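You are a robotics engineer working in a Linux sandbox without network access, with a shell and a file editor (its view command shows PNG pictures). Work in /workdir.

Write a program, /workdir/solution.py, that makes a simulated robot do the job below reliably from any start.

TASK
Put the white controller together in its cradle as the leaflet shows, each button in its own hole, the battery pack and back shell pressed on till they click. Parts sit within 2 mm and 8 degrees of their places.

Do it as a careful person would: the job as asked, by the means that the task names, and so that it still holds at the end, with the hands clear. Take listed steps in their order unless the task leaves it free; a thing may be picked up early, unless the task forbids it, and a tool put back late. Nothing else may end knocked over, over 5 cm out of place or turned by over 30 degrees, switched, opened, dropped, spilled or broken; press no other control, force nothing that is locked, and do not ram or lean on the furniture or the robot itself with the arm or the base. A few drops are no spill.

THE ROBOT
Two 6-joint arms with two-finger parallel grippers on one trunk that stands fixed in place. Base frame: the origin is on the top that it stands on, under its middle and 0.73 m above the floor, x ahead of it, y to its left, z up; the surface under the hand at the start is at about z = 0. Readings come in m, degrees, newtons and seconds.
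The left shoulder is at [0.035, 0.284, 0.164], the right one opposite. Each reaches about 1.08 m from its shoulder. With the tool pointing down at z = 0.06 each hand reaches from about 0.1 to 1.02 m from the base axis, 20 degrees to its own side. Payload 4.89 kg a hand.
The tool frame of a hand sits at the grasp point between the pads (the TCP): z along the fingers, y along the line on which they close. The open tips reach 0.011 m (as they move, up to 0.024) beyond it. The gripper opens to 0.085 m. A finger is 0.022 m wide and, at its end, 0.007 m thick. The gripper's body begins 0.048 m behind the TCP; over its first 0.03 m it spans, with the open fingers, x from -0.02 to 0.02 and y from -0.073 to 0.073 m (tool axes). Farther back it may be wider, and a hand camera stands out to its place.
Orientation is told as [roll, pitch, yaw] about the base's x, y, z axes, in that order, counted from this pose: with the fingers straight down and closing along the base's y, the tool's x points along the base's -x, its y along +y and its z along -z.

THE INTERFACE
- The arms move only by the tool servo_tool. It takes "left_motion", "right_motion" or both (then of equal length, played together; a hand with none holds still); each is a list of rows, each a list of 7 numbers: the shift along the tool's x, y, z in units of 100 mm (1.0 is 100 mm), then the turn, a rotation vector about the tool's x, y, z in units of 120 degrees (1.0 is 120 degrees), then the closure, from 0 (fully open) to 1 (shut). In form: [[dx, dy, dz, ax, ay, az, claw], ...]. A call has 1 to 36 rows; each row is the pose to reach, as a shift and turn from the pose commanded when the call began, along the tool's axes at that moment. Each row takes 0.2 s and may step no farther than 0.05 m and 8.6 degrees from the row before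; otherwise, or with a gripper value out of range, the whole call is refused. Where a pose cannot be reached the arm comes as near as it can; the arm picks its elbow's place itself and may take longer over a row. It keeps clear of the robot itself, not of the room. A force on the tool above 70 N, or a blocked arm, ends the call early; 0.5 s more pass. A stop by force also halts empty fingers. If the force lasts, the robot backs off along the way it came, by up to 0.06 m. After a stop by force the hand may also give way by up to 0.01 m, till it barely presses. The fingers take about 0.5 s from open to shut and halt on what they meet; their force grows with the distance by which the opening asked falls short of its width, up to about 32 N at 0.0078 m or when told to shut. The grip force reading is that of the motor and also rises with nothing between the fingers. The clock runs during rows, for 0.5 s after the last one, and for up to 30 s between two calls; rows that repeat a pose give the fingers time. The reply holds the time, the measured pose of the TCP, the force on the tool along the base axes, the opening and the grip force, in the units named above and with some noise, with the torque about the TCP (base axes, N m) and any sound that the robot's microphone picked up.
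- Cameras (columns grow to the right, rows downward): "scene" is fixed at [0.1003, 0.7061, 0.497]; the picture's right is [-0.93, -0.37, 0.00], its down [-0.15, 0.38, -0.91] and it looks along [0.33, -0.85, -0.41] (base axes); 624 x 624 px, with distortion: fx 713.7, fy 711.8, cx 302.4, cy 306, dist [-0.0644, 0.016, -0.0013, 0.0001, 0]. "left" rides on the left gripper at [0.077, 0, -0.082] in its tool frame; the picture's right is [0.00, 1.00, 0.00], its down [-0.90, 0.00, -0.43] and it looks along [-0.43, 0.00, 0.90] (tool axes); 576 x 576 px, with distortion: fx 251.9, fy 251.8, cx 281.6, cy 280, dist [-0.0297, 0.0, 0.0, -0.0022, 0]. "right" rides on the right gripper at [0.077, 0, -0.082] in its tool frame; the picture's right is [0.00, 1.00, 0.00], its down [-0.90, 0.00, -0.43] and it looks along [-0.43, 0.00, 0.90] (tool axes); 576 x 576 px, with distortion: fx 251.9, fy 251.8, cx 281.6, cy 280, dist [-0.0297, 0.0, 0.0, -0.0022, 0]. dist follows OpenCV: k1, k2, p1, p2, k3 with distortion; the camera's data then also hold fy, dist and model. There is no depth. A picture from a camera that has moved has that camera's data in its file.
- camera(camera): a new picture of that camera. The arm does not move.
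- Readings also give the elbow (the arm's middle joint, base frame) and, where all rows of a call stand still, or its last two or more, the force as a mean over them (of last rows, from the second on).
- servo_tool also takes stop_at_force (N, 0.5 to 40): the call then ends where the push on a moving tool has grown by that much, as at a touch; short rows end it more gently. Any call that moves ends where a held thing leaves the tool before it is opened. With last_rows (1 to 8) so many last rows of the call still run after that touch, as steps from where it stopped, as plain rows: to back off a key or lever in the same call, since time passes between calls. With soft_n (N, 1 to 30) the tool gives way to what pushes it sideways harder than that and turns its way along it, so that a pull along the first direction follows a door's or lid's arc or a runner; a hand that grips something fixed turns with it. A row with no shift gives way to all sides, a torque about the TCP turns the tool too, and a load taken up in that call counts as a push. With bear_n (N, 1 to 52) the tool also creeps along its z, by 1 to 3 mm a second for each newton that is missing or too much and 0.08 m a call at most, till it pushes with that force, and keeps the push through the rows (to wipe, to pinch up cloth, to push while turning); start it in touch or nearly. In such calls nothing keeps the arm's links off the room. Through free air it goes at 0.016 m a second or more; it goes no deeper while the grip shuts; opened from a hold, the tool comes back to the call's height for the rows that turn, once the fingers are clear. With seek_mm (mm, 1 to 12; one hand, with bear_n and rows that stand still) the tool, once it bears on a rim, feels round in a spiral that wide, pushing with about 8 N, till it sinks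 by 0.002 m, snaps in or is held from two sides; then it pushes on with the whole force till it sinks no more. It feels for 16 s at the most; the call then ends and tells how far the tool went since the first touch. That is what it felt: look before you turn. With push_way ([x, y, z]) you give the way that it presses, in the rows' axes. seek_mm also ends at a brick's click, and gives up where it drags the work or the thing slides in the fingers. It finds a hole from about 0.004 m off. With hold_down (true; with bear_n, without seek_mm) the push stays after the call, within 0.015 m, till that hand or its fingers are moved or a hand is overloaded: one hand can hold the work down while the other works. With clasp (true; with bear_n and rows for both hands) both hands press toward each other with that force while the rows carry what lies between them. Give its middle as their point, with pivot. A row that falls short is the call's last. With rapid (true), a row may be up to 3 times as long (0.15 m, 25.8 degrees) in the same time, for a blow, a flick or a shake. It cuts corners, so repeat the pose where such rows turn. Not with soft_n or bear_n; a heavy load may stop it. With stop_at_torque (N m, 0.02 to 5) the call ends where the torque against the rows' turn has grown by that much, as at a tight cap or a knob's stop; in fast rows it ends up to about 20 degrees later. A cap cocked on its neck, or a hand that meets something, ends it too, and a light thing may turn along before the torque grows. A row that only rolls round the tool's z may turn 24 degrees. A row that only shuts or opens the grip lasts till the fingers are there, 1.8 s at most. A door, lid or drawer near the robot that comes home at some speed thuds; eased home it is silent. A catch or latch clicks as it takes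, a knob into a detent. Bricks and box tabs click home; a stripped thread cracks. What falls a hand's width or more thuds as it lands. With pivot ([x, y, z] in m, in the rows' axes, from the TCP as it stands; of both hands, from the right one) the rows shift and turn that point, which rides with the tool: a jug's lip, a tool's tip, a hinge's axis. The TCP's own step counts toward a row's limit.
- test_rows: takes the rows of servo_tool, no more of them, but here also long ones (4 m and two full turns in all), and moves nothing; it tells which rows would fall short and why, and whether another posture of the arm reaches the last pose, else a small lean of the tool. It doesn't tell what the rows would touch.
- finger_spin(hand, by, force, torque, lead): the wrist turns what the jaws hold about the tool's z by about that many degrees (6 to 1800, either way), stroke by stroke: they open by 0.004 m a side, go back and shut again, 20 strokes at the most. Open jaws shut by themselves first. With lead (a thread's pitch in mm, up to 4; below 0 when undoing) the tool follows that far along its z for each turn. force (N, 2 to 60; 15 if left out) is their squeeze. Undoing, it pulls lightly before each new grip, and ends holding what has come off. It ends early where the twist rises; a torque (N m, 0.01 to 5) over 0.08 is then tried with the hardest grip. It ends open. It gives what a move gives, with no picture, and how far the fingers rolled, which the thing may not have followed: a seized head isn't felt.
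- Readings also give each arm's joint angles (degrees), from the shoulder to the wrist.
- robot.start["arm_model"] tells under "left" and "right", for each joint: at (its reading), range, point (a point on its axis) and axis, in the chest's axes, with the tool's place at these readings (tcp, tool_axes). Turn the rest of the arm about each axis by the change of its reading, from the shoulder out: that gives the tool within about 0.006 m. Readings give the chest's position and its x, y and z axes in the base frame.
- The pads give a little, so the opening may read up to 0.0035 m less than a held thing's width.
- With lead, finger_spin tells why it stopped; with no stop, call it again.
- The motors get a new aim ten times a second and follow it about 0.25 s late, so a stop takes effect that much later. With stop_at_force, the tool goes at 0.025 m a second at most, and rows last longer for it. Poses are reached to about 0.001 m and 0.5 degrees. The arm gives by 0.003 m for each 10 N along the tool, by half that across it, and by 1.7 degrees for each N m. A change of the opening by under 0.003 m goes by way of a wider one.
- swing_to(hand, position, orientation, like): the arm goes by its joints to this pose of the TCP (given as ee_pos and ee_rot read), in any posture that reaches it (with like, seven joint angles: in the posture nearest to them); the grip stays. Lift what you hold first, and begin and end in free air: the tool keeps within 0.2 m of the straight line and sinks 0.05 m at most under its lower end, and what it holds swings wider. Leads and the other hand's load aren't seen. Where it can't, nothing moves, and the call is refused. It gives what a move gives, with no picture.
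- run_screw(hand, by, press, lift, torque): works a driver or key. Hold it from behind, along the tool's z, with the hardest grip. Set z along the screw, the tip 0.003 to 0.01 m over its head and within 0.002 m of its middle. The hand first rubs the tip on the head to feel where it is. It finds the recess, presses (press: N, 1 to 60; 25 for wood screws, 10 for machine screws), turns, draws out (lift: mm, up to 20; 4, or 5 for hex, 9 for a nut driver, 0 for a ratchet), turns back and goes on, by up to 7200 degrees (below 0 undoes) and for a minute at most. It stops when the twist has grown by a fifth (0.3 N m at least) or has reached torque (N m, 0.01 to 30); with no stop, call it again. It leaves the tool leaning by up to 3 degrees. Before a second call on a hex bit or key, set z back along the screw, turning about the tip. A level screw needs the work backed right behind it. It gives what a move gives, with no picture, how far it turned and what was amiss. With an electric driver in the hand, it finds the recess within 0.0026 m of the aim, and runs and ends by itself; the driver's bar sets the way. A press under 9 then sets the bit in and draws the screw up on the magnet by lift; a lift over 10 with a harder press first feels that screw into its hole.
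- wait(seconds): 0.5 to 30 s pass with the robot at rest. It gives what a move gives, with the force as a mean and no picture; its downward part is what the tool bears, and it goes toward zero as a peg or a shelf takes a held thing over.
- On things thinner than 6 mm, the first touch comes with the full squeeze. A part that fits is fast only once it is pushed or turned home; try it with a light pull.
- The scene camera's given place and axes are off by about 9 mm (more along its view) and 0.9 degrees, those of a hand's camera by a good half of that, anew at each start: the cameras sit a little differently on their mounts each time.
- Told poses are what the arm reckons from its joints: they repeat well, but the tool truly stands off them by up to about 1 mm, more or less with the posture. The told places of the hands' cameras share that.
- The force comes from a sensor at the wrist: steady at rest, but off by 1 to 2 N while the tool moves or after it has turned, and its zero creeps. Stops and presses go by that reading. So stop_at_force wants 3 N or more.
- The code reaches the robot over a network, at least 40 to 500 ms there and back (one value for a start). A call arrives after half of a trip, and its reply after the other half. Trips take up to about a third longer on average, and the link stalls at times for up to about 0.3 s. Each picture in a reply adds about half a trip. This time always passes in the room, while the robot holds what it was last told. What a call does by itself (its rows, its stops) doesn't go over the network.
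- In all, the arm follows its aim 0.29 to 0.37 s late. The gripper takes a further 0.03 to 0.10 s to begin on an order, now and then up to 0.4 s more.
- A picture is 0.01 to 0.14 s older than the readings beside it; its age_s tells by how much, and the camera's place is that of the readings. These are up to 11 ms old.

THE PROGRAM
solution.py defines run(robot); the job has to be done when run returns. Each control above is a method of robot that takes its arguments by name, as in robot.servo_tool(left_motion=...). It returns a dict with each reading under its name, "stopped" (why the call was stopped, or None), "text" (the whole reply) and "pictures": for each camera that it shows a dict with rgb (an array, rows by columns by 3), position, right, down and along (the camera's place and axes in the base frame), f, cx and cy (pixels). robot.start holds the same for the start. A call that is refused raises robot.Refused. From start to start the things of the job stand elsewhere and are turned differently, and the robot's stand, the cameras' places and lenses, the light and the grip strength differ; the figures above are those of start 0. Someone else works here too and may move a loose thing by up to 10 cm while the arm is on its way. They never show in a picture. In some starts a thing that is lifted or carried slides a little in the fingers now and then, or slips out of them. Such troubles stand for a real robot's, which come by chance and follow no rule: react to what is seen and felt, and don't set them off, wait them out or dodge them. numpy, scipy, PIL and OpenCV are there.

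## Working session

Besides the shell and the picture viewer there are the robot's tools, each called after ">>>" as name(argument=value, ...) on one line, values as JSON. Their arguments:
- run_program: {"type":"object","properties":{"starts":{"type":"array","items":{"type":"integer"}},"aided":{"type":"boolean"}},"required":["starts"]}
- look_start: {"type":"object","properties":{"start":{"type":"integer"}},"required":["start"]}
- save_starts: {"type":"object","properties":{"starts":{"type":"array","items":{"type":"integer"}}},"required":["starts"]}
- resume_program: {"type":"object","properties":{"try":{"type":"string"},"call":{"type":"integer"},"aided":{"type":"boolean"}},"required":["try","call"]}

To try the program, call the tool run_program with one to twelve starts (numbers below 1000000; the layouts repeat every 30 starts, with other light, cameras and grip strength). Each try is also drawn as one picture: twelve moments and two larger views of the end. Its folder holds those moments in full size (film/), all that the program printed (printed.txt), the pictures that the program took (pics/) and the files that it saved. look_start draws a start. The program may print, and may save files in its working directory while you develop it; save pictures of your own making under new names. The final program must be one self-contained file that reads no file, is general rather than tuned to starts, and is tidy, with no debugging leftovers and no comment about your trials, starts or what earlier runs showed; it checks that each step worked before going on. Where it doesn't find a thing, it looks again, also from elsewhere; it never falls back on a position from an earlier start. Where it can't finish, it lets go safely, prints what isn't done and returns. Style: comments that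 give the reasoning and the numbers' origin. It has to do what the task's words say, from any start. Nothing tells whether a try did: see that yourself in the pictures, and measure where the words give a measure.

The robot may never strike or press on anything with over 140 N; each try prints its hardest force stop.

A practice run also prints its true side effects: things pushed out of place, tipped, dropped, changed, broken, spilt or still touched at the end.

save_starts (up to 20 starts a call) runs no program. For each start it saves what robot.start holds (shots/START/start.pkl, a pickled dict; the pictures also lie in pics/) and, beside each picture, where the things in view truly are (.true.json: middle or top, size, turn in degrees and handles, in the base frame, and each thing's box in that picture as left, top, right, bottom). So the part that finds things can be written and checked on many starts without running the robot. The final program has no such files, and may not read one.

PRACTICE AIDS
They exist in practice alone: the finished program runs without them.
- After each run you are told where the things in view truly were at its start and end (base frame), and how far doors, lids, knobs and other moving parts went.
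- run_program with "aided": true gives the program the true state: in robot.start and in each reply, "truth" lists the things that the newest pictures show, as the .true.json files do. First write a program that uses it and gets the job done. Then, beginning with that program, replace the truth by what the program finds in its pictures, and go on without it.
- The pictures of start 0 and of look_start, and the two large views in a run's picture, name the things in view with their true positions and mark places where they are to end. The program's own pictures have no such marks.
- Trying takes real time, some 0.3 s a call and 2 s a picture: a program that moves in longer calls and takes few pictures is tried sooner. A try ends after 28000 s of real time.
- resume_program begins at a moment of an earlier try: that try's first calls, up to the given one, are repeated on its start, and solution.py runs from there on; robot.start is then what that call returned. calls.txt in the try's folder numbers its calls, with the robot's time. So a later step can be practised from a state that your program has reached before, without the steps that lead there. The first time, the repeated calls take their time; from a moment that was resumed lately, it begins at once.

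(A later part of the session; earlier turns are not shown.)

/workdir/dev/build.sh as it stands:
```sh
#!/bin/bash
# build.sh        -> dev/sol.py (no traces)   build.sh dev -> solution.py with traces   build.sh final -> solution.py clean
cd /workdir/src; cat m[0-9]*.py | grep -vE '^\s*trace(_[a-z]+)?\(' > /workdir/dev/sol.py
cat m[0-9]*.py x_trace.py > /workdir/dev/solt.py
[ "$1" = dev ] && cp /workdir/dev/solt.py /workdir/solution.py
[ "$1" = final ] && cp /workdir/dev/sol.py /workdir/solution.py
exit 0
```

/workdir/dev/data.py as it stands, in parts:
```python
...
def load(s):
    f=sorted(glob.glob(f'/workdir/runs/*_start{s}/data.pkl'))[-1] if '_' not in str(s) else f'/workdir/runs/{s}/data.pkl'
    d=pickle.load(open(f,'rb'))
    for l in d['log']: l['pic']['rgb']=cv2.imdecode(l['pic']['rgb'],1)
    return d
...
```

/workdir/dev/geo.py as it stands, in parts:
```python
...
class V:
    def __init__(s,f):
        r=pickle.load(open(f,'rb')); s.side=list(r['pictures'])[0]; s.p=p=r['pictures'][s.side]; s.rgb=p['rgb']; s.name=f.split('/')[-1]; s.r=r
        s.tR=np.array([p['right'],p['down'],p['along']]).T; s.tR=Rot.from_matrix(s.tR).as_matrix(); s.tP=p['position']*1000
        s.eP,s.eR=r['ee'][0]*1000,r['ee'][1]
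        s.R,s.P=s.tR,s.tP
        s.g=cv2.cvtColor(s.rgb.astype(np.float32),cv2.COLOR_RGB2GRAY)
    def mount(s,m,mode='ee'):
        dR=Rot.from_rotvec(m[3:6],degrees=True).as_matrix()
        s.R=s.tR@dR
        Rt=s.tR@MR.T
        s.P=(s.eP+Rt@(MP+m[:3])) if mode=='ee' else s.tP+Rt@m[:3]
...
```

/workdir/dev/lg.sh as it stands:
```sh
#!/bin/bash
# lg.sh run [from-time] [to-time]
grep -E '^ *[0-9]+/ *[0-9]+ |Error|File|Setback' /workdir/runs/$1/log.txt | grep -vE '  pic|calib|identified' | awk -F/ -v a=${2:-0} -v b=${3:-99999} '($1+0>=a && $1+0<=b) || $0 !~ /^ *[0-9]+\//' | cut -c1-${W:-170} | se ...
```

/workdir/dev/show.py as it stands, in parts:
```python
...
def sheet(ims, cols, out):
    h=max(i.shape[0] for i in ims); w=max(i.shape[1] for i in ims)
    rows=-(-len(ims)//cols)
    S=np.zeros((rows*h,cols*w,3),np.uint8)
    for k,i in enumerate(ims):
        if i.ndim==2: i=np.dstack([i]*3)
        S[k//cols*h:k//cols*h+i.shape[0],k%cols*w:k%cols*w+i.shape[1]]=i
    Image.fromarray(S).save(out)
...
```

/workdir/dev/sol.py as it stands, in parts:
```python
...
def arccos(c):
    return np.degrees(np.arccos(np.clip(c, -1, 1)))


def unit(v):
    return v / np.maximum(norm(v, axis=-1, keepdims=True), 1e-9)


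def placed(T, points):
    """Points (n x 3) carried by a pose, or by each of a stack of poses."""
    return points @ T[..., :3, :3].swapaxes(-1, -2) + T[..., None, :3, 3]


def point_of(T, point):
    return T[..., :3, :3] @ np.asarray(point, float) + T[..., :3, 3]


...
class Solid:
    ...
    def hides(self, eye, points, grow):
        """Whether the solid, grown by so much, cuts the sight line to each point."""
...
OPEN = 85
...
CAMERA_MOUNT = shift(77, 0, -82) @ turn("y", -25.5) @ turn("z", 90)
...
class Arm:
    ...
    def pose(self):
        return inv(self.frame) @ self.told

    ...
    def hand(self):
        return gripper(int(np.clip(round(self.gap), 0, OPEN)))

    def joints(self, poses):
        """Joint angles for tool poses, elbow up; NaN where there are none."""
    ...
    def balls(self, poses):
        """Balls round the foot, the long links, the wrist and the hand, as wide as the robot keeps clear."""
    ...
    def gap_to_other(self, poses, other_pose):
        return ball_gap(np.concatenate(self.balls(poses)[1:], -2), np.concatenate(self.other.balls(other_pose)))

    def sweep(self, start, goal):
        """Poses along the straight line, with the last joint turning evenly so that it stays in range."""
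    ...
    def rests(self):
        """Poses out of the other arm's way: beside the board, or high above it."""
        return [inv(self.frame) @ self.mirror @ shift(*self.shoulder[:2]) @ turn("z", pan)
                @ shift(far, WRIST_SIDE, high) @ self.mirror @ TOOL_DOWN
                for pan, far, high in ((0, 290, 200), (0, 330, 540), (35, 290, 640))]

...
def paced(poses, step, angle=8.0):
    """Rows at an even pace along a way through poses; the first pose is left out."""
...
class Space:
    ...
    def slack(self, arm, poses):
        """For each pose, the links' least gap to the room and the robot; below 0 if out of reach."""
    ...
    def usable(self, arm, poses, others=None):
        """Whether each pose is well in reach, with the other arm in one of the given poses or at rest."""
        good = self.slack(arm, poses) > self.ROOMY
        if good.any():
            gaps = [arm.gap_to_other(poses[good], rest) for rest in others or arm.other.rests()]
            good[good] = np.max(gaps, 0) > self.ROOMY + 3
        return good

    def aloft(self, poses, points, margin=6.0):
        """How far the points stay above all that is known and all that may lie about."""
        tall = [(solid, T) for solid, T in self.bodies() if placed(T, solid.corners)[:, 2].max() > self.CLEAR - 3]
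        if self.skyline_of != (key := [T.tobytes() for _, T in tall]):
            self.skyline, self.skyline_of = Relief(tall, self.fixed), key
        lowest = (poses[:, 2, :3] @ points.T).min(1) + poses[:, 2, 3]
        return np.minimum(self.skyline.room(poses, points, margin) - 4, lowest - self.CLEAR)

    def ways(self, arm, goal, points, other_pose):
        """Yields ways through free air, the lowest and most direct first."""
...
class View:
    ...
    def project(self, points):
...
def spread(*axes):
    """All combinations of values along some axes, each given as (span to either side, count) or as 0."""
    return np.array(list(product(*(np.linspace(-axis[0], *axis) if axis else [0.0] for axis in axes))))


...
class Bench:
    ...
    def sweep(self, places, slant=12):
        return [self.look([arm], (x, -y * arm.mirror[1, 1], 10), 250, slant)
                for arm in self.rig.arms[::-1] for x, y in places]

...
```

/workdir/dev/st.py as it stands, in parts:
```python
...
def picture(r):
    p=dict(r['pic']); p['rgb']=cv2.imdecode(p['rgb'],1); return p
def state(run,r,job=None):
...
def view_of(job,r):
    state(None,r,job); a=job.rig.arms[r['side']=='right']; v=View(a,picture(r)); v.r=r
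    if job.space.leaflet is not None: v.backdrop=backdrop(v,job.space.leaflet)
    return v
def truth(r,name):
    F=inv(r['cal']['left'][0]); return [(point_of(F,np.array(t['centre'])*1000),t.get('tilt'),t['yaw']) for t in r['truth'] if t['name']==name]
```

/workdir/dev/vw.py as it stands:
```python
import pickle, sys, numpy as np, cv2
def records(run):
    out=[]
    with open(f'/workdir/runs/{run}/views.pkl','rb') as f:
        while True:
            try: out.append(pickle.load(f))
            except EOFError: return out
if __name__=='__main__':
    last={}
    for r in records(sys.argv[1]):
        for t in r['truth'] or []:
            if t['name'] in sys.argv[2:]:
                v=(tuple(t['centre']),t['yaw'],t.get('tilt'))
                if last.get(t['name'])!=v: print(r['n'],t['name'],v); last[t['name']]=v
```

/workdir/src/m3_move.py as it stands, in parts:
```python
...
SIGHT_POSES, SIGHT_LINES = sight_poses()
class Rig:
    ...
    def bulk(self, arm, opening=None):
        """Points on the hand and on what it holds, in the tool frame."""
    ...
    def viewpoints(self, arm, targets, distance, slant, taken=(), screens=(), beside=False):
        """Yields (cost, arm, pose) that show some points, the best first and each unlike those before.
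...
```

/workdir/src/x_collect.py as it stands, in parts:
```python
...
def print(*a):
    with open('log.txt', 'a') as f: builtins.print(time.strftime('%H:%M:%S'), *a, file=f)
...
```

```bash
cd /workdir && cat runs/01[0-4]_*/log.txt | grep -E "=== advance| plan | shut " | awk '/advance/{n=$(NF-1)" "$NF} / plan /{for(i=1;i<=NF;i++){if($i=="costs")c=$(i+3); if($i=="w")w=$(i+1)}} / shut /&&!/SETBACK/{for(i=1;i<=NF;i++)if($i=="shut")g=$(i+1); sub(/(teal|pink|orange|purple) /,"",n); print n, "w",w, "cost",c, (g>3?"ok":"MISS")}' | sort | uniq -c; W=150 dev/lg.sh 014_start1 | grep -vE "gauged|JUDGE|lower|recheck|test_rows|check score" | grep -A70 -m1 "advance shoulder" | cut -c1-140
```

```text
      6 back shell w 40 cost 0.3 ok
      2 back shell w 54 cost 0.3 ok
      2 back shell w 56 cost 0.3 ok
      3 battery pack w 46 cost 0.3 ok
      1 battery pack w 46 cost 0.6 ok
      3 battery pack w 46 cost 0.7 ok
      1 battery pack w 46 cost 1.5 ok
      1 battery pack w 46 cost 1.8 ok
      3 button w 12 cost 0.3 ok
      7 button w 12 cost 0.6 ok
      1 button w 12 cost 0.8 ok
      3 button w 12 cost 1.0 ok
      6 button w 12 cost 1.1 ok
      1 button w 12 cost 1.4 ok
      1 button w 12 cost 1.8 ok
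      1 button w 12 cost 2.0 ok
      1 button w 12 cost 2.1 ok
      1 button w 12 cost 2.2 ok
      1 button w 12 cost 2.5 ok
      1 button w 12 cost 3.2 ok
      1 button w 12 cost 3.6 ok
      1 button w 12 cost 4.1 ok
      4 button w 12 cost 4.2 MISS
      1 button w 18 cost 0.3 ok
      7 circuit board w 13 cost 0.8 ok
      5 cross pad w 12 cost 0.3 ok
     15 rumble motor w 27 cost 1.6 ok
      1 rumble motor w 27 cost 2.0 ok
      1 rumble motor w 27 cost 3.2 ok
      1 shoulder key w 29 cost 5.0 ok
     13 shoulder key w 9 cost 0.3 ok
      2 shoulder key w 9 cost 0.8 ok
      1 shoulder key w 9 cost 1.2 ok
      1 shoulder key w 9 cost 1.5 ok
     10 thumb stick w 11 cost 0.3 ok
      1 thumb stick w 11 cost 0.7 ok
      1 thumb stick w 11 cost 0.9 ok
      1 thumb stick w 11 cost 1.1 ok
 663/1055 === advance shoulder key
 670/1064 measured 2 score 0.96 rival 0.85 agree 1.00 shoulder key [ 54.4 107.1 20.2] tilt 0 yaw 89 TRUE err [ 0.1 -0.1 1. ] tilt 0 yaw 89.0
 670/1066 plan left w 9 costs 0.5 0.9 0.3 open 21 21 lean 0 0 seat 1
 681/1076 shut 8.70 8.90 [-0.7 -0.8 0.3]
 694/1097 held shoulder key [0.8 0.8] doubt 0.19 moved [ 0.69 0.37 -0.06 0.02 0.52 0.23] gap 8.7
 694/1097 held shoulder key [ 45.4 -47.9 63.4] tilt 0 yaw -90 TRUE err [ 0.4 -0.1 1.2] tilt 0 yaw -90.0
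 705/1111 === advance shoulder key
 716/1126 measured 2 score 0.80 rival 0.74 agree 0.86 shoulder key [-135.4 -37.8 6.6] tilt 0 yaw 21 TRUE err [-0.3 -0.3 1.4] tilt 0 yaw 21.0
 716/1127 plan right w 9 costs 1.2 4.3 0.3 open 21 13 lean 15 15 seat 0
 726/1139 shut 8.70 8.90 [-0.6 -0.1 0.3]
 737/1157 held shoulder key [0.87 0.87] doubt 0.15 moved [ 0.84 0.86 0.01 0.07 -0.43 0.23] gap 8.7
 737/1157 held shoulder key [45.7 48.4 63.5] tilt 1 yaw -90 TRUE err [1.1 0.2 1.3] tilt 0 yaw -90.0
 737/1157 no put 0 inf
 754/1184 held shoulder key [0.9 0.9] doubt 0.19 moved [-0.63 -0.6 0.87 -0.04 -0.27 -0.06] gap 8.7
 754/1184 held shoulder key [ 17.6 255.6 63.4] tilt 0 yaw -90 TRUE err [-1.1 -0.5 0.2] tilt 1 yaw -90.0
 763/1196 === advance shoulder key
 776/1213 measured 2 score 0.94 rival 0.81 agree 1.00 shoulder key [ 18.7 257. 20.4] tilt 0 yaw -90 TRUE err [-0.1 -0. 1.2] tilt 0 yaw -90.0
 776/1214 plan left w 9 costs 0.3 3.0 0.3 open 21 13 lean 0 0 seat 0
 786/1224 shut 8.70 8.90 [0.4 0.2 0.1]
 790/1235 held shoulder key [0.78 0.78] doubt 1.11 moved [-0.03 -0.13 0.18 -0.45 -1.48 0.38] gap 8.7
 790/1235 held shoulder key [44.4 48.3 62.5] tilt 2 yaw -90 TRUE err [0.8 0.1 0.3] tilt 3 yaw -90.0
 790/1235 no put 0 inf
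 793/1241 held shoulder key [0.61 0.59] doubt 0.74 moved [-4.64 0.42 6.36 -0.28 -0.53 0.22] gap 8.7
 793/1241 held shoulder key [ -62.5 -134.9 57.8] tilt 1 yaw -90 TRUE err [ 0.2 5.4 -6.4] tilt 3 yaw -90.0
 802/1251 === advance shoulder key
 812/1262 measured 2 score 0.96 rival 0.88 agree 1.00 shoulder key [ -61.3 -145.5 20.3] tilt 0 yaw -89 TRUE err [ 0.4 -0.2 1.1] tilt 0 yaw -
 812/1263 plan right w 9 costs 1.1 3.0 0.3 open 21 13 lean 0 0 seat 0
 821/1271 shut 8.70 8.90 [ 0.1 -0.1 0.4]
 826/1281 held shoulder key [0.91 0.9 ] doubt 0.57 moved [ 0.39 0.81 -0.55 0.19 0.62 0.14] gap 8.7
 826/1281 held shoulder key [45.4 48. 63.5] tilt 0 yaw -90 TRUE err [ 0.8 -0.2 1.3] tilt 2 yaw -90.0
 826/1281 no put 0 inf
 832/1290 held shoulder key [0.91 0.91] doubt 1.00 moved [-0.86 -0.58 0.58 0.07 -2.14 -0.14] gap 8.7
 832/1290 held shoulder key [ 18.5 255.5 63.5] tilt 2 yaw -90 TRUE err [-1.2 -0.6 0.3] tilt 1 yaw -90.0
 841/1302 === advance shoulder key
 851/1315 measured 2 score 1.03 rival 0.93 agree 1.00 shoulder key [ 18.8 257. 20.1] tilt 0 yaw -90 TRUE err [ 0. -0.1 0.9] tilt 0 yaw -91.0
 851/1316 plan left w 9 costs 3.1 3.1 0.3 open 21 13 lean 0 0 seat 0
 861/1325 shut 8.70 8.90 [-0.6 -0.5 0.3]
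 865/1334 held shoulder key [0.92 0.87] doubt 0.99 moved [ 0.17 -1.16 -1.16 -0.12 -1.19 0.05] gap 8.7
 865/1334 held shoulder key [44.7 47.6 64.4] tilt 1 yaw -90 TRUE err [1.1 0.5 0.2] tilt 0 yaw -90.0
 865/1334 no put 0 inf
 869/1342 held shoulder key [0.73 0.73] doubt 0.61 moved [-3.88 0.46 4.83 -0.09 -4.03 0.14] gap 8.7
 869/1342 held shoulder key [ -62.2 -136.6 59. ] tilt 4 yaw -90 TRUE err [-0.5 4.6 -4.2] tilt 1 yaw -90.0
 878/1351 === advance shoulder key
 887/1363 measured 2 score 0.96 rival 0.87 agree 1.00 shoulder key [ -61.7 -144.4 20.1] tilt 0 yaw -90 TRUE err [ 1. -0.1 0.9] tilt 0 yaw -9
 887/1364 plan right w 9 costs 3.8 3.0 0.3 open 21 13 lean 0 0 seat 0
 897/1373 shut 8.70 8.90 [0.5 0.7 0.3]
 899/1375 no put 0 inf
 901/1381 held shoulder key [0.9 0.9] doubt 0.94 moved [ 0.52 -0.36 -1.35 0.01 0.5 0.26] gap 8.7
 901/1381 held shoulder key [ 1.8 -204.6 65.2] tilt 0 yaw -90 TRUE err [1.3 0.3 1. ] tilt 1 yaw -91.0
 906/1387 stopped right force r13[ 0.4 -0.1 1.1]
 910/1390 === advance shoulder key
 920/1401 measured 2 score 0.85 rival 0.78 agree 1.00 shoulder key [ 2. -204. 20.1] tilt 0 yaw -90 TRUE err [1.5 0. 1. ] tilt 0 yaw -90.0
 920/1402 plan right w 9 costs 2.5 3.3 0.3 open 21 13 lean 0 0 seat 0
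 929/1410 shut 8.70 8.90 [-0.2 -0.3 0.2]
 938/1424 held shoulder key [0.77 0.66] doubt 0.19 moved [ 1.24 -1.29 -0.66 -0.1 -0.3 0.02] gap 8.7
 938/1424 held shoulder key [46.3 47.2 63.7] tilt 0 yaw -90 TRUE err [ 0.7 -0. 1.5] tilt 0 yaw -90.0
 938/1424 no put 0 inf
 945/1437 held shoulder key [0.92 0.92] doubt 0.94 moved [-1.41 0.55 0.61 -0.09 -1.41 0.25] gap 8.7
 945/1437 held shoulder key [ 17.1 257.7 62.9] tilt 2 yaw -90 TRUE err [-0.6 0.7 0.7] tilt 0 yaw -90.0
 954/1446 === advance shoulder key
 965/1459 measured 2 score 1.04 rival 0.89 agree 1.00 shoulder key [ 18.7 254. 20.2] tilt 0 yaw -90 TRUE err [-0.1 -0.1 1. ] tilt 0 yaw -90.
 965/1459 plan left w 9 costs 3.2 4.2 0.3 open 21 13 lean 0 0 seat 0
 979/1472 shut 8.70 8.90 [0.4 0.7 0.2]
 987/1485 held shoulder key [0.89 0.89] doubt 0.18 moved [ 1.11 0.8 -0.18 0.17 0.06 0.09] gap 8.7
 987/1485 held shoulder key [45.5 48.5 63.4] tilt 0 yaw -90 TRUE err [1. 0.3 1.2] tilt 0 yaw -90.0
 987/1485 no put 0 inf
 993/1494 held shoulder key [0.8 0.8] doubt 0.18 moved [-0.25 -1.06 -0.77 0.27 -0.33 0.87] gap 8.7
 993/1494 held shoulder key [ 57. 263.3 64.2] tilt 1 yaw -91 TRUE err [-0.7 0. 2. ] tilt 1 yaw -90.0
 998/1498 stopped left force r13 [-0.1 -0.8 -0.2]
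1002/1501 === advance shoulder key
1013/1514 measured 2 score 0.98 rival 0.84 agree 1.00 shoulder key [ 58.4 263.9 20.4] tilt 0 yaw -89 TRUE err [-0.3 -0.4 1.2] tilt 0 yaw -89
```

```bash
cd /workdir/dev && ./build.sh && cat > t20.py <<'E'
from st import *
run='014_start14'; R=records(run); r=R[-1]; job=state(run,r); rig=job.rig; sp=job.space
print(r['n'])
for a in rig.arms:
    print(a.side,a.pose[:3,3],'lean',arccos(-a.pose[2,2]),a.joints(a.pose),'slack',sp.slack(a,a.pose[None]),'gap',a.gap_to_other(a.pose[None],a.other.pose),'aloft',sp.aloft(a.pose[None],rig.bulk(a,OPEN)))
    for rest in a.rests():
        print('  rest',rest[:3,3],sp.slack(a,rest[None]),a.gap_to_other(rest[None],a.other.pose),len(list(islice(sp.ways(a,rest,rig.bulk(a),a.other.pose),3))))
        way=[a.pose]+a.sweep(a.pose,rest); pr=paced(way,12,6)
        print('    ',sp.slack(a,pr).round(),a.gap_to_other(pr,a.other.pose).round(),sp.aloft(pr,rig.bulk(a)).round())
E
python t20.py
```

```text
81
left [-46.75  56.52  92.84] lean 1.1401705758766922 [ 28.45 -10.28 139.49 129.47  88.89 118.65] slack [64.54] gap [17.35] aloft [27.41]
  rest [ 20.25 201.12 199.94] [72.17] [-57.35] 0
     [65. 65. 66. 67. 67. 69. 70. 71. 72. 72. 72. 72. 72. 72. 72. 72. 72.] [ 18.   9.   1.  -9. -18. -28. -36. -41. -44. -42. -40. -36. -28. -34. -44. -49. -57.] [ 32.  39.  45.  53.  58.  64.  72.  78.  84.  91.  97. 103. 110. 116. 122. 129. 135.]
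  rest [ 60.25 201.07 539.94] [72.17] [137.86] 0
     [67. 70. 72. 72. 72. 72. 72. 72. 72. 72. 72. 72. 72. 72. 72. 72. 72. 72. 72. 72. 72. 72. 72. 72. 72. 72. 72. 72. 72. 72. 72. 72. 72. 72. 72. 72. 72. 72. 72. 72. 72.] [ 19.  20.  15.  11.   8.   8.   9.  11.   9.   5.   2.   1.  -5.  -9. -12. -14. -13. -10.  -7.  -9.  -9.  -6.  -2.   4.  10.  16.  20.  26.  33.  41.  50.  59.  69.  79.  89. 100. 111. 122. 133.
 139. 138.] [ 38.  48.  59.  70.  81.  93. 104. 115. 126. 137. 148. 158. 169. 180. 191. 202. 213. 224. 235. 246. 257. 267. 278. 289. 300. 311. 322. 333. 344. 355. 366. 377. 388. 398. 409. 420. 431. 442. 453.
 464. 475.]
  rest [-109.25   59.2   639.94] [72.17] [175.14] 1
     [68. 71. 72. 72. 72. 72. 72. 72. 72. 72. 72. 72. 72. 72. 72. 72. 72. 72. 72. 72. 72. 72. 72. 72. 72. 72. 72. 72. 72. 72. 72. 72. 72. 72. 72. 72. 72. 72. 72. 72. 72. 72. 72. 72. 72. 72.] [ 20.  24.  28.  29.  31.  32.  32.  33.  26.  20.  14.  11.   8.   6.   7.  10.  15.  19.  20.  23.  28.  34.  41.  49.  57.  65.  75.  84.  95. 105. 113. 120. 127. 135. 144. 153. 162. 171. 175.
 175. 175. 175. 175. 175. 175. 175.] [ 39.  51.  63.  75.  87.  99. 111. 123. 135. 146. 158. 170. 182. 194. 206. 218. 230. 242. 253. 265. 277. 289. 301. 313. 325. 337. 349. 360. 372. 384. 396. 408. 420. 432. 444. 456. 468. 480. 492.
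 503. 515. 527. 539. 551. 563. 575.]
right [ -1.62 133.84  82.85] lean 45.10034784809698 [56.9  66.62 24.59 46.16 92.39 -2.19] slack [33.03] gap [17.35] aloft [14.58]
  rest [  20.39 -370.74  200.05] [33.03] [253.95] 0
     [33. 33. 33. 33. 33. 33. 33. 33. 33. 33. 33. 33. 33. 33. 33. 33. 33. 33. 33. 33. 33. 33. 33. 33. 33. 33. 33. 33. 33. 33. 33. 33. 31. 26. 23. 20. 19. 19. 21. 24. 28. 33. 33. 33.] [ 15.   4.  -6. -16. -25. -31. -38. -42. -41. -47. -39. -41. -39. -32. -24. -14. -15. -21. -24. -21. -15.  -7.   3.  13.  24.  35.  47.  58.  70.  82.  94. 105. 117. 129. 141. 153. 166. 178. 190.
 203. 215. 228. 241. 254.] [ 17.  19.  22.  24.  27.  29.  31.  34.  36.  39.  41.  43.  45.  47.  49.  53.  56.  58.  61.  63.  65.  68.  71.  74.  77.  79.  82.  85.  88.  90.  93.  96.  99. 102. 105. 108. 112. 115. 118.
 121. 125. 128. 132. 135.]
  rest [  60.39 -370.71  540.05] [33.03] [293.42] 0
     [33. 33. 33. 33. 33. 33. 33. 33. 33. 33. 33. 33. 33. 33. 33. 33. 33. 33. 33. 33. 33. 33. 33. 33. 33. 33. 33. 33. 33. 33. 33. 33. 33. 33. 33. 33. 33. 33. 33. 33. 33. 33. 31. 30. 29. 28. 28. 29. 30.
 31. 33. 33. 33. 33. 33. 33. 33.] [ 17.  10.   1.  -6. -12. -22. -30. -34. -36. -41. -45. -44. -39. -37. -34. -30. -27. -23. -17.  -8.  -1.   6.  13.  21.  29.  37.  47.  57.  67.  78.  88.  99. 110. 121. 132. 143. 154. 166. 177.
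 187. 198. 208. 219. 230. 241. 252. 263. 274. 286. 297. 309. 309. 306. 303. 299. 296. 293.] [ 22.  30.  38.  46.  54.  61.  69.  77.  85.  93. 100. 108. 116. 124. 132. 139. 147. 155. 163. 171. 179. 187. 195. 203. 210. 218. 225. 233. 242. 250. 258. 266. 274. 282. 291. 299. 307. 315. 323.
 331. 340. 348. 356. 364. 373. 381. 390. 398. 406. 415. 423. 432. 441. 449. 458. 466. 475.]
  rest [-109.03 -228.74  640.05] [13.86] [335.88] 0
     [33. 33. 33. 33. 33. 33. 33. 33. 33. 33. 33. 33. 33. 33. 33. 33. 33. 33. 33. 33. 33. 33. 33. 33. 33. 33. 33. 33. 33. 33. 33. 33. 33. 33. 33. 33. 33. 33. 33. 33. 33. 33. 33. 33. 33. 29. 26. 23. 21.
 19. 17. 16. 15. 14. 13. 13. 14.] [ 15.  11.   2.  -6. -13. -23. -31. -37. -43. -52. -54. -58. -56. -51. -58. -55. -54. -59. -59. -56. -50. -41. -33. -23. -13.  -1.  10.  18.  27.  36.  45.  55.  66.  76.  87.  98. 109. 120. 131.
 142. 153. 164. 176. 187. 198. 210. 221. 232. 244. 255. 267. 278. 290. 301. 313. 324. 336.] [ 24.  34.  44.  53.  63.  73.  82.  92. 102. 111. 121. 131. 140. 150. 160. 170. 179. 189. 199. 208. 218. 228. 238. 247. 257. 267. 277. 287. 296. 306. 316. 326. 336. 345. 355. 365. 375. 385. 395.
 405. 415. 425. 434. 444. 454. 464. 474. 484. 494. 504. 514. 524. 535. 545. 555. 565. 575.]
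```

```bash
cd /workdir && grep -hE "held .* doubt" runs/014_start{0,1,14,15,19,7,9}/log.txt | sed -E 's/.*held ([a-z]+ [a-z]+) .*doubt ([0-9.]+).*/\1 \2/; s/^(teal|pink|orange|purple) /any /' | awk '{n[$2]++; if($3>0.45)b[$2]++} END{for(k in n)print k,n[k],b[k]+0}'; grep -E "^ *(78[0-9]|790)/" runs/014_start1/log.txt | cut -c1-200;  grep -E "^ *(82[0-6])/" runs/014_start1/log.txt | cut -c1-200; grep -h -m3 "test_rows" runs/014_start1/log.txt | cut -c1-400; grep -c test_rows runs/014_*/log.txt
```

```text
board 7 0
key 24 12
pad 5 0
motor 24 3
pack 7 0
shell 6 0
stick 12 0
button 20 2
 781/1219   pic 119 left
 781/1219 recheck score 0.92 agree 1.00 [0.07 0.3 ]
 784/1222 lower [-0.21 -0.37  0.19  0.    0.2  -0.15] [ 0.2 -0.4  0. ]
 786/1224 shut 8.70 8.90 [0.4 0.2 0.1]
 790/1233   pic 120 left
 790/1235   pic 121 right
 790/1235 gauged left 0.98 [ 0.47 -0.5   0.17]
 790/1235 gauged right 0.94 [-1.43 -1.   -0.26]
 790/1235 held shoulder key [0.78 0.78] doubt 1.11 moved [-0.03 -0.13  0.18 -0.45 -1.48  0.38] gap 8.7
 790/1235 held shoulder key [44.4 48.3 62.5] tilt 2 yaw -90 TRUE err [0.8 0.1 0.3] tilt 3 yaw -90.0
 790/1235 no put 0 inf
 820/1270 lower [ 0.23  0.25 -0.38  0.2   0.11  0.03] [-0.4 -0.1  0.4]
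 821/1271 shut 8.70 8.90 [ 0.1 -0.1  0.4]
 826/1279   pic 127 right
 826/1281   pic 128 left
 826/1281 gauged right 0.97 [ 0.52  0.03 -0.55]
 826/1281 gauged left 0.87 [-0.53 -0.27  0.29]
 826/1281 held shoulder key [0.91 0.9 ] doubt 0.57 moved [ 0.39  0.81 -0.55  0.19  0.62  0.14] gap 8.7
 826/1281 held shoulder key [45.4 48.  63.5] tilt 0 yaw -90 TRUE err [ 0.8 -0.2  1.3] tilt 2 yaw -90.0
 826/1281 no put 0 inf
 146/ 294   test_rows: ['left_motion'] left hand would fall short: row 33, 34, 35, 36 (row 33: the arm would meet the robot's body; short by 0.019 m and 10.0 degrees; another posture of the arm reaches the last pose)
 146/ 295   test_rows: ['left_motion'] left hand would fall short: row 33, 34, 35, 36 (row 33: the arm would meet the robot's body; short by 0.013 m and 9.0 degrees; another posture of the arm reaches the last pose)
 146/ 295   test_rows: ['left_motion'] left hand would fall short: row 32, 33, 34, 35, 36 (row 32: the arm would meet the robot's body; short by 0.01 m and 5.0 degrees; another posture of the arm reaches the last pose)
runs/014_start0/log.txt:1
runs/014_start1/log.txt:24
runs/014_start14/log.txt:0
runs/014_start15/log.txt:0
runs/014_start19/log.txt:0
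runs/014_start7/log.txt:0
runs/014_start8/log.txt:0
runs/014_start9/log.txt:0
```

```bash
cd /workdir && W=150 dev/lg.sh 014_start1 0 663 | grep -vE "gauged|JUDGE|lower|recheck|test_rows|check score|held.*TRUE" | cut -c1-130; cat dev/show.py
```

```text
 66/ 176 === advance teal button
 103/ 211 measured 2 score 0.71 rival 0.36 agree 1.00 teal button [103. 85.9 22.6] tilt 0 yaw -96 TRUE err [ 0.1 -0.1 0.4] tilt 0 
 103/ 216 plan left w 12 costs 0.3 0.6 0.6 open 24 24 lean 0 0 seat 0
 112/ 227 shut 12.30 12.40 [-0.1 0.3 1. ]
 121/ 250 held teal button [0.75 0.74] doubt 0.39 moved [ 1.15 -0.06 -1.12 -0. 2.28 -0. ] gap 12.3
 132/ 268 === advance pink button
 146/ 286 measured 2 score 0.87 rival 0.44 agree 1.00 pink button [ 2.6 333.4 6.2] tilt 81 yaw 3 TRUE err [0.4 0.2 1. ] tilt 81 ya
 146/ 290 plan left w 12 costs 11.0 2.2 4.8 open 16 24 lean 52 30 seat None
 159/ 312 !!! SETBACK there is no free way to the pink button
 159/ 312 === review
 172/ 329 === advance pink button
 185/ 346 measured 2 score 0.86 rival 0.42 agree 1.00 pink button [ 2.4 333.2 6. ] tilt 81 yaw 3 TRUE err [0.2 0.1 0.8] tilt 81 ya
 185/ 349 plan left w 12 costs 13.7 2.2 4.8 open 16 24 lean 52 30 seat None
 199/ 370 !!! SETBACK there is no free way to the pink button
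 199/ 370 === review
 211/ 387 === advance orange button
 219/ 399 measured 2 score 0.65 rival 0.45 agree 1.00 orange button [-133.2 0.3 6.1] tilt 81 yaw -89 TRUE err [-0. 0.1 0.9] tilt 8
 219/ 402 plan right w 12 costs 0.5 1.5 0.8 open 24 24 lean 6 15 seat None
 230/ 415 shut 12.00 12.40 [-0.4 0. 0.1]
 233/ 419 no put 0 inf
 233/ 419 no put None inf
 239/ 432 held orange button [1.01 0.99] doubt 0.20 moved [ 0.03 1.04 -0.14 -0. -2.59 -0.01] gap 12.0
 247/ 443 === advance orange button
 262/ 462 measured 2 score 0.86 rival 0.43 agree 1.00 orange button [ -53.4 -147.7 20.2] tilt 90 yaw -90 TRUE err [0.9 0.1 1. ] ti
 262/ 466 plan right w 12 costs 5.3 4.2 1.8 open 24 24 lean 45 45 seat None
 275/ 482 shut 12.00 12.40 [0.4 0.2 1. ]
 277/ 486 no put 0 inf
 286/ 503 held orange button [0.83 0.83] doubt 0.23 moved [ 0.46 0.42 -0.16 0.01 1.44 -0.01] gap 12.0
 294/ 515 === advance orange button
 307/ 530 measured 2 score 0.77 rival 0.44 agree 1.00 orange button [ -84.9 -124.3 22.7] tilt 0 yaw -90 TRUE err [0.4 0.5 0.5] til
 307/ 530 plan right w 12 costs 1.7 0.4 1.0 open 24 24 lean 0 0 seat 0
 314/ 539 shut 12.00 12.40 [0.2 0.1 0. ]
 322/ 555 held orange button [0.87 0.87] doubt 0.31 moved [ 0.15 0.78 0.07 -0.07 -1.96 -0. ] gap 12.0
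 333/ 573 === advance purple button
 343/ 586 measured 2 score 0.76 rival 0.29 agree 0.90 purple button [ 12.1 217.8 22.7] tilt 0 yaw -111 TRUE err [ 0.1 -0.3 0.5] ti
 343/ 587 plan left w 12 costs 0.3 2.1 1.0 open 24 19 lean 0 0 seat 0
 351/ 597 shut 12.00 12.40 [ 0.3 -0.5 0.6]
 365/ 622 held purple button [0.8 0.8] doubt 0.20 moved [ 1.62 0.41 -0.22 -0.02 0.77 0. ] gap 12.0
 376/ 639 === advance pink button
 390/ 656 measured 2 score 0.94 rival 0.37 agree 1.00 pink button [ 2.3 333.5 5.9] tilt 81 yaw 3 TRUE err [0.1 0.4 0.7] tilt 81 ya
 390/ 659 plan left w 12 costs 3.6 1.2 1.4 open 24 24 lean 24 15 seat None
 402/ 674 shut 12.00 12.40 [0.2 0. 1.1]
 405/ 677 no put 0 inf
 405/ 677 no put None inf
 409/ 686 held pink button [0.87 0.86] doubt 0.25 moved [ 1.59 -0.41 -1.84 -0.01 0.86 0.04] gap 12.0
 417/ 696 === advance pink button
 427/ 710 measured 2 score 0.91 rival 0.42 agree 1.00 pink button [ 18.1 246.3 20.1] tilt 81 yaw -1 TRUE err [ 0. -0.8 0.9] tilt 8
 427/ 714 plan right w 12 costs 3.5 4.2 1.1 open 24 24 lean 36 45 seat None
 443/ 731 shut 12.00 12.40 [-0.3 0.2 1. ]
 445/ 735 no put 0 inf
 455/ 752 held pink button [0.82 0.82] doubt 0.22 moved [-0.39 -0.31 1.44 -0.01 4.27 0.01] gap 12.0
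 468/ 774 held pink button [0.81 0.81] doubt 0.21 moved [-0.08 0.08 -0.15 -0.04 -3.14 0.05] gap 12.0
 477/ 784 === advance pink button
 486/ 796 measured 2 score 0.92 rival 0.32 agree 1.00 pink button [-10.4 276. 22.6] tilt 0 yaw -100 TRUE err [ 0.5 -0.1 0.4] tilt 
 486/ 797 plan left w 12 costs 3.2 3.6 2.5 open 24 24 lean 15 15 seat 0
 495/ 807 shut 12.30 12.40 [0.7 0.4 0.4]
 502/ 820 held pink button [0.87 0.87] doubt 0.21 moved [ 1.65 0.66 -0.26 0.05 0.78 0.02] gap 12.3
 514/ 840 === review
 517/ 843 BOARD SLID [ 1.1 -0.9 0. 0. 0. -0.28]
 521/ 851 === advance thumb stick
 528/ 862 measured 2 score 0.90 rival 0.35 agree 0.66 thumb stick [-143.1 246.6 13.8] tilt 0 yaw -90 TRUE err [0.1 0.2 0.6] tilt 0
 528/ 865 plan left w 11 costs 0.9 1.7 0.7 open 23 23 lean 15 15 seat 1
 539/ 875 shut 10.80 11.00 [ 0.1 -0.6 -0.2]
 548/ 889 held thumb stick [0.72 0.72] doubt 0.10 moved [-0.41 0.05 -0.5 -0.02 0.31 0. ] gap 10.8
 561/ 908 === advance thumb stick
 568/ 918 measured 2 score 0.94 rival 0.28 agree 0.89 thumb stick [-62.3 308.8 28.1] tilt 0 yaw -84 TRUE err [0.2 0. 0.9] tilt 0 y
 568/ 918 plan left w 11 costs 0.9 2.7 0.9 open 23 18 lean 15 15 seat 0
 575/ 926 shut 10.80 11.00 [-0.2 0.6 0.2]
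 584/ 941 held thumb stick [0.71 0.71] doubt 0.10 moved [-0.23 -0.32 -0.07 -0. 0.35 -0. ] gap 10.8
 597/ 960 === advance cross pad
 605/ 972 measured 2 score 0.65 rival 0.65 agree 0.79 cross pad [ 80. 253.4 23.1] tilt 0 yaw 34 TRUE err [0.2 0.1 0.9] tilt 0 yaw 
 615/ 984 measured 3 score 0.68 rival 0.64 agree 1.00 cross pad [ 79.8 253.4 23.1] tilt 0 yaw -56 TRUE err [0. 0.1 0.9] tilt 0 yaw
 615/ 988 plan left w 12 costs 0.3 0.4 0.3 open 24 24 lean 0 0 seat 0
 627/1001 shut 11.70 12.00 [-0.3 0.2 -0.3]
 638/1021 held cross pad [0.94 0.91 0.91 0.9 0.53 0.49 0.43] doubt 0.13 moved [ 0.69 0.15 -0.87 0.08 0.93 0.55] gap 11.7
 650/1040 === review
 663/1055 === advance shoulder key
import sys, pickle, numpy as np, cv2
from PIL import Image
def load(f):
    if f.endswith('.pkl'):
        return list(pickle.load(open(f,'rb'))['pictures'].values())[0]['rgb']
    return np.array(Image.open(f).convert('RGB'))
def sheet(ims, cols, out):
    h=max(i.shape[0] for i in ims); w=max(i.shape[1] for i in ims)
    rows=-(-len(ims)//cols)
    S=np.zeros((rows*h,cols*w,3),np.uint8)
    for k,i in enumerate(ims):
        if i.ndim==2: i=np.dstack([i]*3)
        S[k//cols*h:k//cols*h+i.shape[0],k%cols*w:k%cols*w+i.shape[1]]=i
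    Image.fromarray(S).save(out)
if __name__=='__main__':
    import argparse
    a=argparse.ArgumentParser(); a.add_argument('out'); a.add_argument('files',nargs='+'); a.add_argument('-c',type=int,default=2); a.add_argument('-s',type=float,default=1); a.add_argument('-r',action='store_true'); a.add_argument('-b',type=int,nargs=4)
    a=a.parse_args(); ims=[]
    for f in a.files:
        i=load(f)
        if a.b: i=i[a.b[1]:a.b[3],a.b[0]:a.b[2]]
        if a.r: i=i[::-1,::-1]
        i=cv2.resize(i,None,fx=a.s,fy=a.s,interpolation=cv2.INTER_CUBIC)
        cv2.putText(i,f.split('/')[-1],(3,14),0,0.5,(255,255,0),1)
        ims.append(i)
    sheet(ims,a.c,a.out)
```

```bash
cd /workdir/dev && cat > pv.py <<'E'
# pv.py RUN n1 n2 ... [-z name] : sheet of the program's pictures; -z zooms on the true place of a thing
from st import *
from show import sheet
a=sys.argv[1:]; name=None; half=60
if '-h' in a: k=a.index('-h'); half=int(a[k+1]); del a[k:k+2]
if '-z' in a: k=a.index('-z'); name=a[k+1]; idx=int(a[k+2]) if len(a)>k+2 else 0; a=a[:k]
run=a[0]; R=records(run); ims=[]; job=state(run,R[-1])
for n in map(int,a[1:]):
    r=R[n]; im=picture(r)['rgb']
    if name:
        v=view_of(job,r); P=np.array(eval(name),float) if name[0]=='(' else truth(r,name)[idx][0]
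        c=v.project(P[None])[0]; im=cv2.resize(cv2.getRectSubPix(im,(2*half,2*half),tuple(map(float,c))),(360,360),interpolation=cv2.INTER_CUBIC)
    im=np.ascontiguousarray(im[::-1,::-1]); cv2.putText(im,f"{n} {r['side']}",(3,14),0,0.5,(255,255,0),1); ims.append(im)
sheet(ims,min(len(ims),4 if name else 2),'/tmp/s.png')
E
python pv.py 014_start1 120 121
```

```text
(no output)
```

View /tmp/s.png

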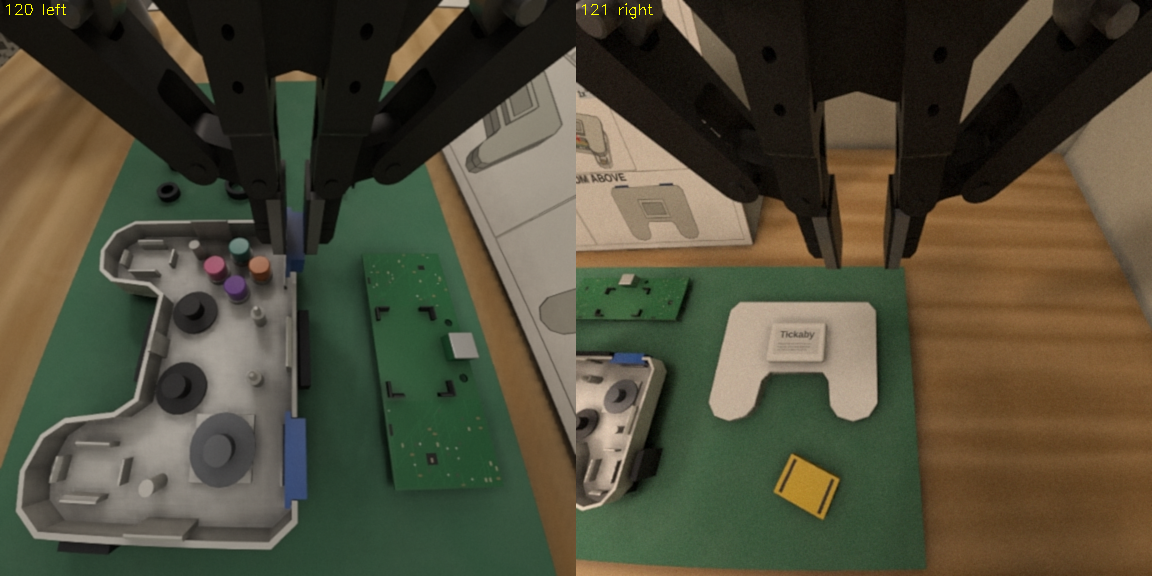

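```bash
cd /workdir/dev && cat > t21.py <<'E'
from st import *
run='014_start1'; R=records(run)
for n in (120,127):
    r=R[n]; job=state(run,r); rig=job.rig; sp=job.space
    arm=[a for a in rig.arms if a.load][0]; part=arm.load; kind=part.kind
    print(arm.side,arm.frame[:3,3],arm.joints(arm.pose),[g[...,:3].mean(0) for g in arm.balls(arm.pose)])
    low = placed(arm.pose @ part.in_hand, kind.solid.middle * (1, 1, 0.5) + spread((3, 2), (3, 2), 0))
    o=arm.other; t=time.time()
    for c,_,T in islice(rig.viewpoints(o,low,140,58,[unit(point_of(arm.pose, arm.mount[:3, 3])-low.mean(0))],[(arm.hand.in_sight, arm.pose, 1.5)],True),8):
        print('%.1f'%c,point_of(T,CAMERA_MOUNT[:3,3]),T[:3,3],len(list(islice(sp.ways(o,T,rig.bulk(o,OPEN),arm.pose),1))),time.time()-t)
    for f in (1,1.45,2.1,2.6):
        T = SIGHT_POSES.copy(); T[:, :3, 3] += low.mean(0) + SIGHT_LINES * 140 * f
        a=sp.aloft(T,rig.bulk(o,OPEN),10.)>1; b=a&sp.usable(o,T); c=a&sp.usable(o,T,[arm.pose]); eyes=point_of(T,CAMERA_MOUNT[:3,3])
        h=arm.hand.in_sight.hides(point_of(inv(arm.pose),low.mean(0)),placed(inv(arm.pose),eyes),1.5)
        print(f,a.sum(),b.sum(),c.sum(),(c&~h).sum())
E
python t21.py
```

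```text
left [281.25 -16.01   0.8 ] [ 39.02   7.23 123.31 130.38  89.87 128.72] [array([-222.93,  435.15,   79.56]), array([-198.36,  322.37,  397.96]), array([  9.35, 127.78, 330.01]), array([ 44.39,  39.19, 183.8 ])]
1 566 536 0 0
1.45 663 611 26 1
2.1 649 588 99 5
2.6 649 539 189 14
right [281.01 -16.02   0.35] [ 44.67  13.96 114.99 128.8   90.   134.87] [array([-217.65, -405.8 ,   80.01]), array([-181.74, -266.92,  393.81]), array([ 18.72, -34.93, 329.64]), array([ 44.92,  56.85, 183.43])]
1 566 528 0 0
1.45 663 599 25 1
2.1 649 592 101 5
2.6 649 568 211 14
```

```bash
cd /workdir/dev && python vw.py 014_start14 "rumble motor" | tail -12; grep -E "^ *(4[2-9][0-9])/" ../runs/014_start14/log.txt | grep pic | awk '{printf "%s %s%s, ", $1,$(NF-1),$NF}'; python - <<'E'
from st import *
R=records('014_start14')
for n in (64,65,75,76): print(n,truth(R[n],'rumble motor'))
print([t for t in R[75]['truth'] if t['name']=='rumble motor'][0])
E
```

```text
76 rumble motor ((0.386, 0.348, 0.023), -60.0, 34)
76 rumble motor ((0.384, 0.257, 0.023), -22.0, 0)
77 rumble motor ((0.386, 0.348, 0.023), -60.0, 34)
77 rumble motor ((0.384, 0.257, 0.023), -22.0, 0)
78 rumble motor ((0.283, 0.141, 0.064), -90.0, 33)
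78 rumble motor ((0.384, 0.257, 0.023), -22.0, 0)
79 rumble motor ((0.283, 0.141, 0.064), -90.0, 33)
79 rumble motor ((0.384, 0.257, 0.023), -22.0, 0)
80 rumble motor ((0.283, 0.142, 0.041), -90.0, 39)
80 rumble motor ((0.384, 0.257, 0.023), -22.0, 0)
81 rumble motor ((0.283, 0.142, 0.041), -90.0, 39)
81 rumble motor ((0.384, 0.257, 0.023), -22.0, 0)
425/ 65left, 428/ 66left, 438/ 67left, 438/ 68right, 443/ 69left, 443/ 70right, 453/ 71left, 453/ 72right, 456/ 73left, 456/ 74right, 465/ 75left, 470/ 76left, 475/ 77left, 488/ 78left, 488/ 79right, 497/ 80left, 497/ 81right, 64 [(array([ 17.33, 253.13,  22.94]), 0, -90.0), (array([ 54.21, 172.08,  22.94]), 0, -22.0)]
65 [(array([ 17.33, 253.13,  22.94]), 0, -90.0), (array([ 54.21, 172.08,  22.94]), 0, -22.0)]
75 [(array([ 56.34, 263.07,  22.94]), 34, -60.0), (array([ 54.21, 172.08,  22.94]), 0, -22.0)]
76 [(array([ 56.34, 263.07,  22.94]), 34, -60.0), (array([ 54.21, 172.08,  22.94]), 0, -22.0)]
{'name': 'rumble motor', 'centre': [0.386, 0.348, 0.023], 'size': [0.018, 0.027, 0.018], 'yaw': -60.0, 'tilt': 34, 'foot_top_z': [0.011, 0.035]}
```

```bash
cd /workdir/dev && python pv.py 014_start14 64 65 66 75 76 77 79 80 -h 45 -z "rumble motor" 0
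```

```text
(no output)
```

View /tmp/s.png

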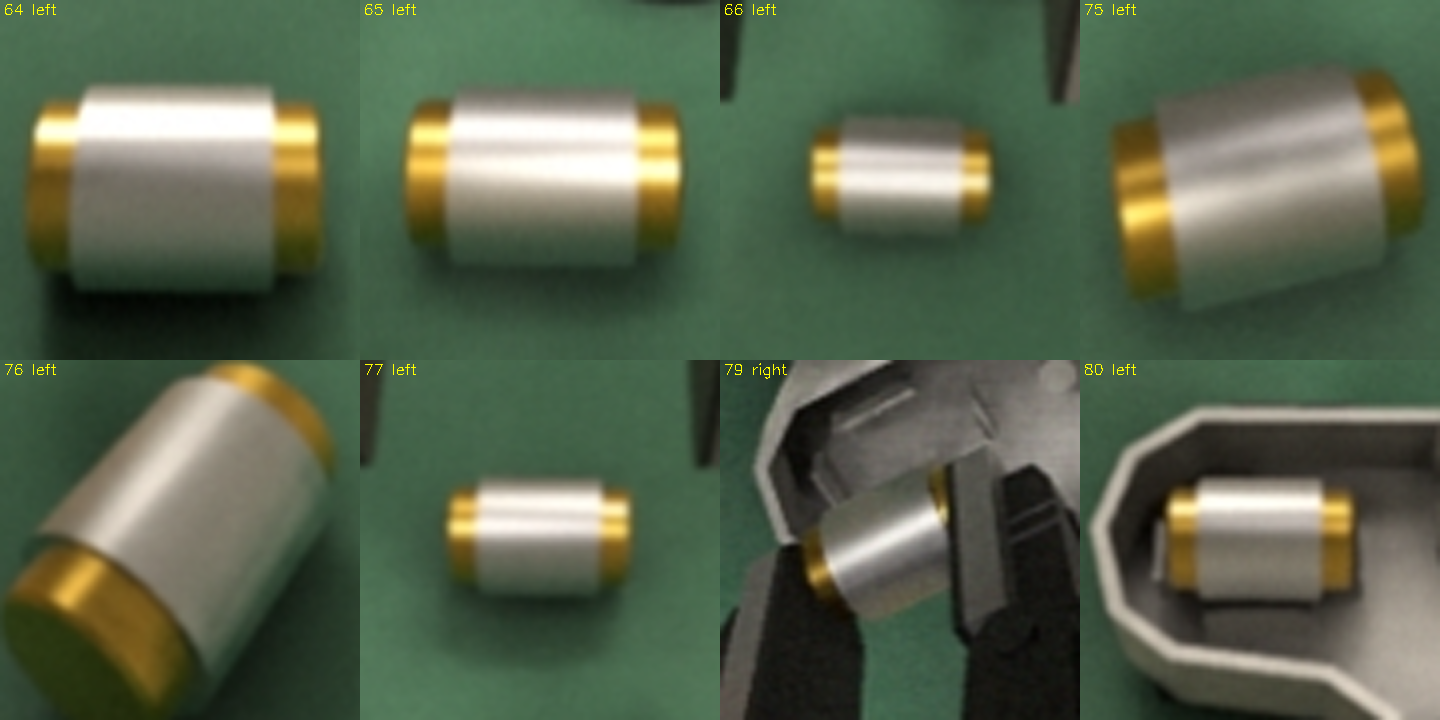

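```bash
cd /workdir && python - <<'E'
import json,glob
for s in range(20):
    seen={}
    for f in glob.glob(f'shots/{s}/pics/*.true.json'):
        d=json.load(open(f)); d=d if isinstance(d,list) else d.get('things',d)
        for t in d:
            if t['name']=='rumble motor': seen[tuple(t['centre'])]=(t['centre'],t['yaw'],t.get('tilt'))
    if any(v[2] for v in seen.values()): print(s,list(seen.values()))
E
ls runs | tr '\n' ' '; sed -n 1,40p dev/data.py
```

```text
3 [([0.194, 0.14, 0.009], 113.0, 125), ([0.483, 0.242, 0.023], 90.0, 0)]
10 [([0.523, 0.154, 0.009], 8.0, 152), ([0.184, -0.056, 0.009], -4.0, 0)]
12 [([0.423, 0.13, 0.009], -179.0, 179), ([0.305, -0.13, 0.023], -45.0, 0)]
002_start0 003_start9 004_start9 005_start9 006_start12 006_start18 006_start2 007_start12 007_start18 007_start2 008_start2 009_start0 009_start1 009_start10 009_start11 009_start13 009_start16 009_start3 009_start4 010_start14 010_start9 011_start14 011_start15 011_start19 011_start9 012_start14 013_start0 014_start0 014_start1 014_start14 014_start15 014_start19 014_start7 014_start8 014_start9 import pickle,sys,glob,cv2,numpy as np
sys.path.insert(0,'/workdir/dev')
from show import sheet
np.set_printoptions(suppress=True,linewidth=200,precision=2)
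def load(s):
    f=sorted(glob.glob(f'/workdir/runs/*_start{s}/data.pkl'))[-1] if '_' not in str(s) else f'/workdir/runs/{s}/data.pkl'
    d=pickle.load(open(f,'rb'))
    for l in d['log']: l['pic']['rgb']=cv2.imdecode(l['pic']['rgb'],1)
    return d
if __name__=='__main__':
    d=load(sys.argv[1]); L=[l for l in d['log'] if any(l['tag'].startswith(t) for t in sys.argv[2:])]
    sheet([l['pic']['rgb'][:440] for l in L][:12],3,'/workdir/v/a.png')
```

```bash
cd /workdir/dev && python - <<'E'
from data import *
ims=[]
for s in ('009_start3','009_start10','007_start12'):
    d=load(s); c=[]
    for l in d['log']:
        for t in l.get('truth') or []:
            if t['name']=='rumble motor' and (t.get('tilt') or 0)>20:
                p=l['pic']; v=np.array(t['centre'])-p['position']; z=v@p['along']
                u=p['cx']+p['f']*(v@p['right'])/z; w=p['cy']+p['f']*(v@p['down'])/z
                if 20<u<550 and 20<w<450: c.append((np.linalg.norm(v),u,w,z,l,t))
    c.sort(key=lambda x:x[0])
    for dist,u,w,z,l,t in c[:4]:
        h=int(252*0.02/z); im=cv2.resize(cv2.getRectSubPix(l['pic']['rgb'],(2*h,2*h),(u,w)),(360,360),interpolation=cv2.INTER_CUBIC)[::-1,::-1].copy()
        cv2.putText(im,f"{s} {t['tilt']} {dist*1000:.0f}",(3,14),0,0.5,(255,255,0),1); ims.append(im)
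sheet(ims,4,'/tmp/s.png')
E
```

```text
(no output)
```

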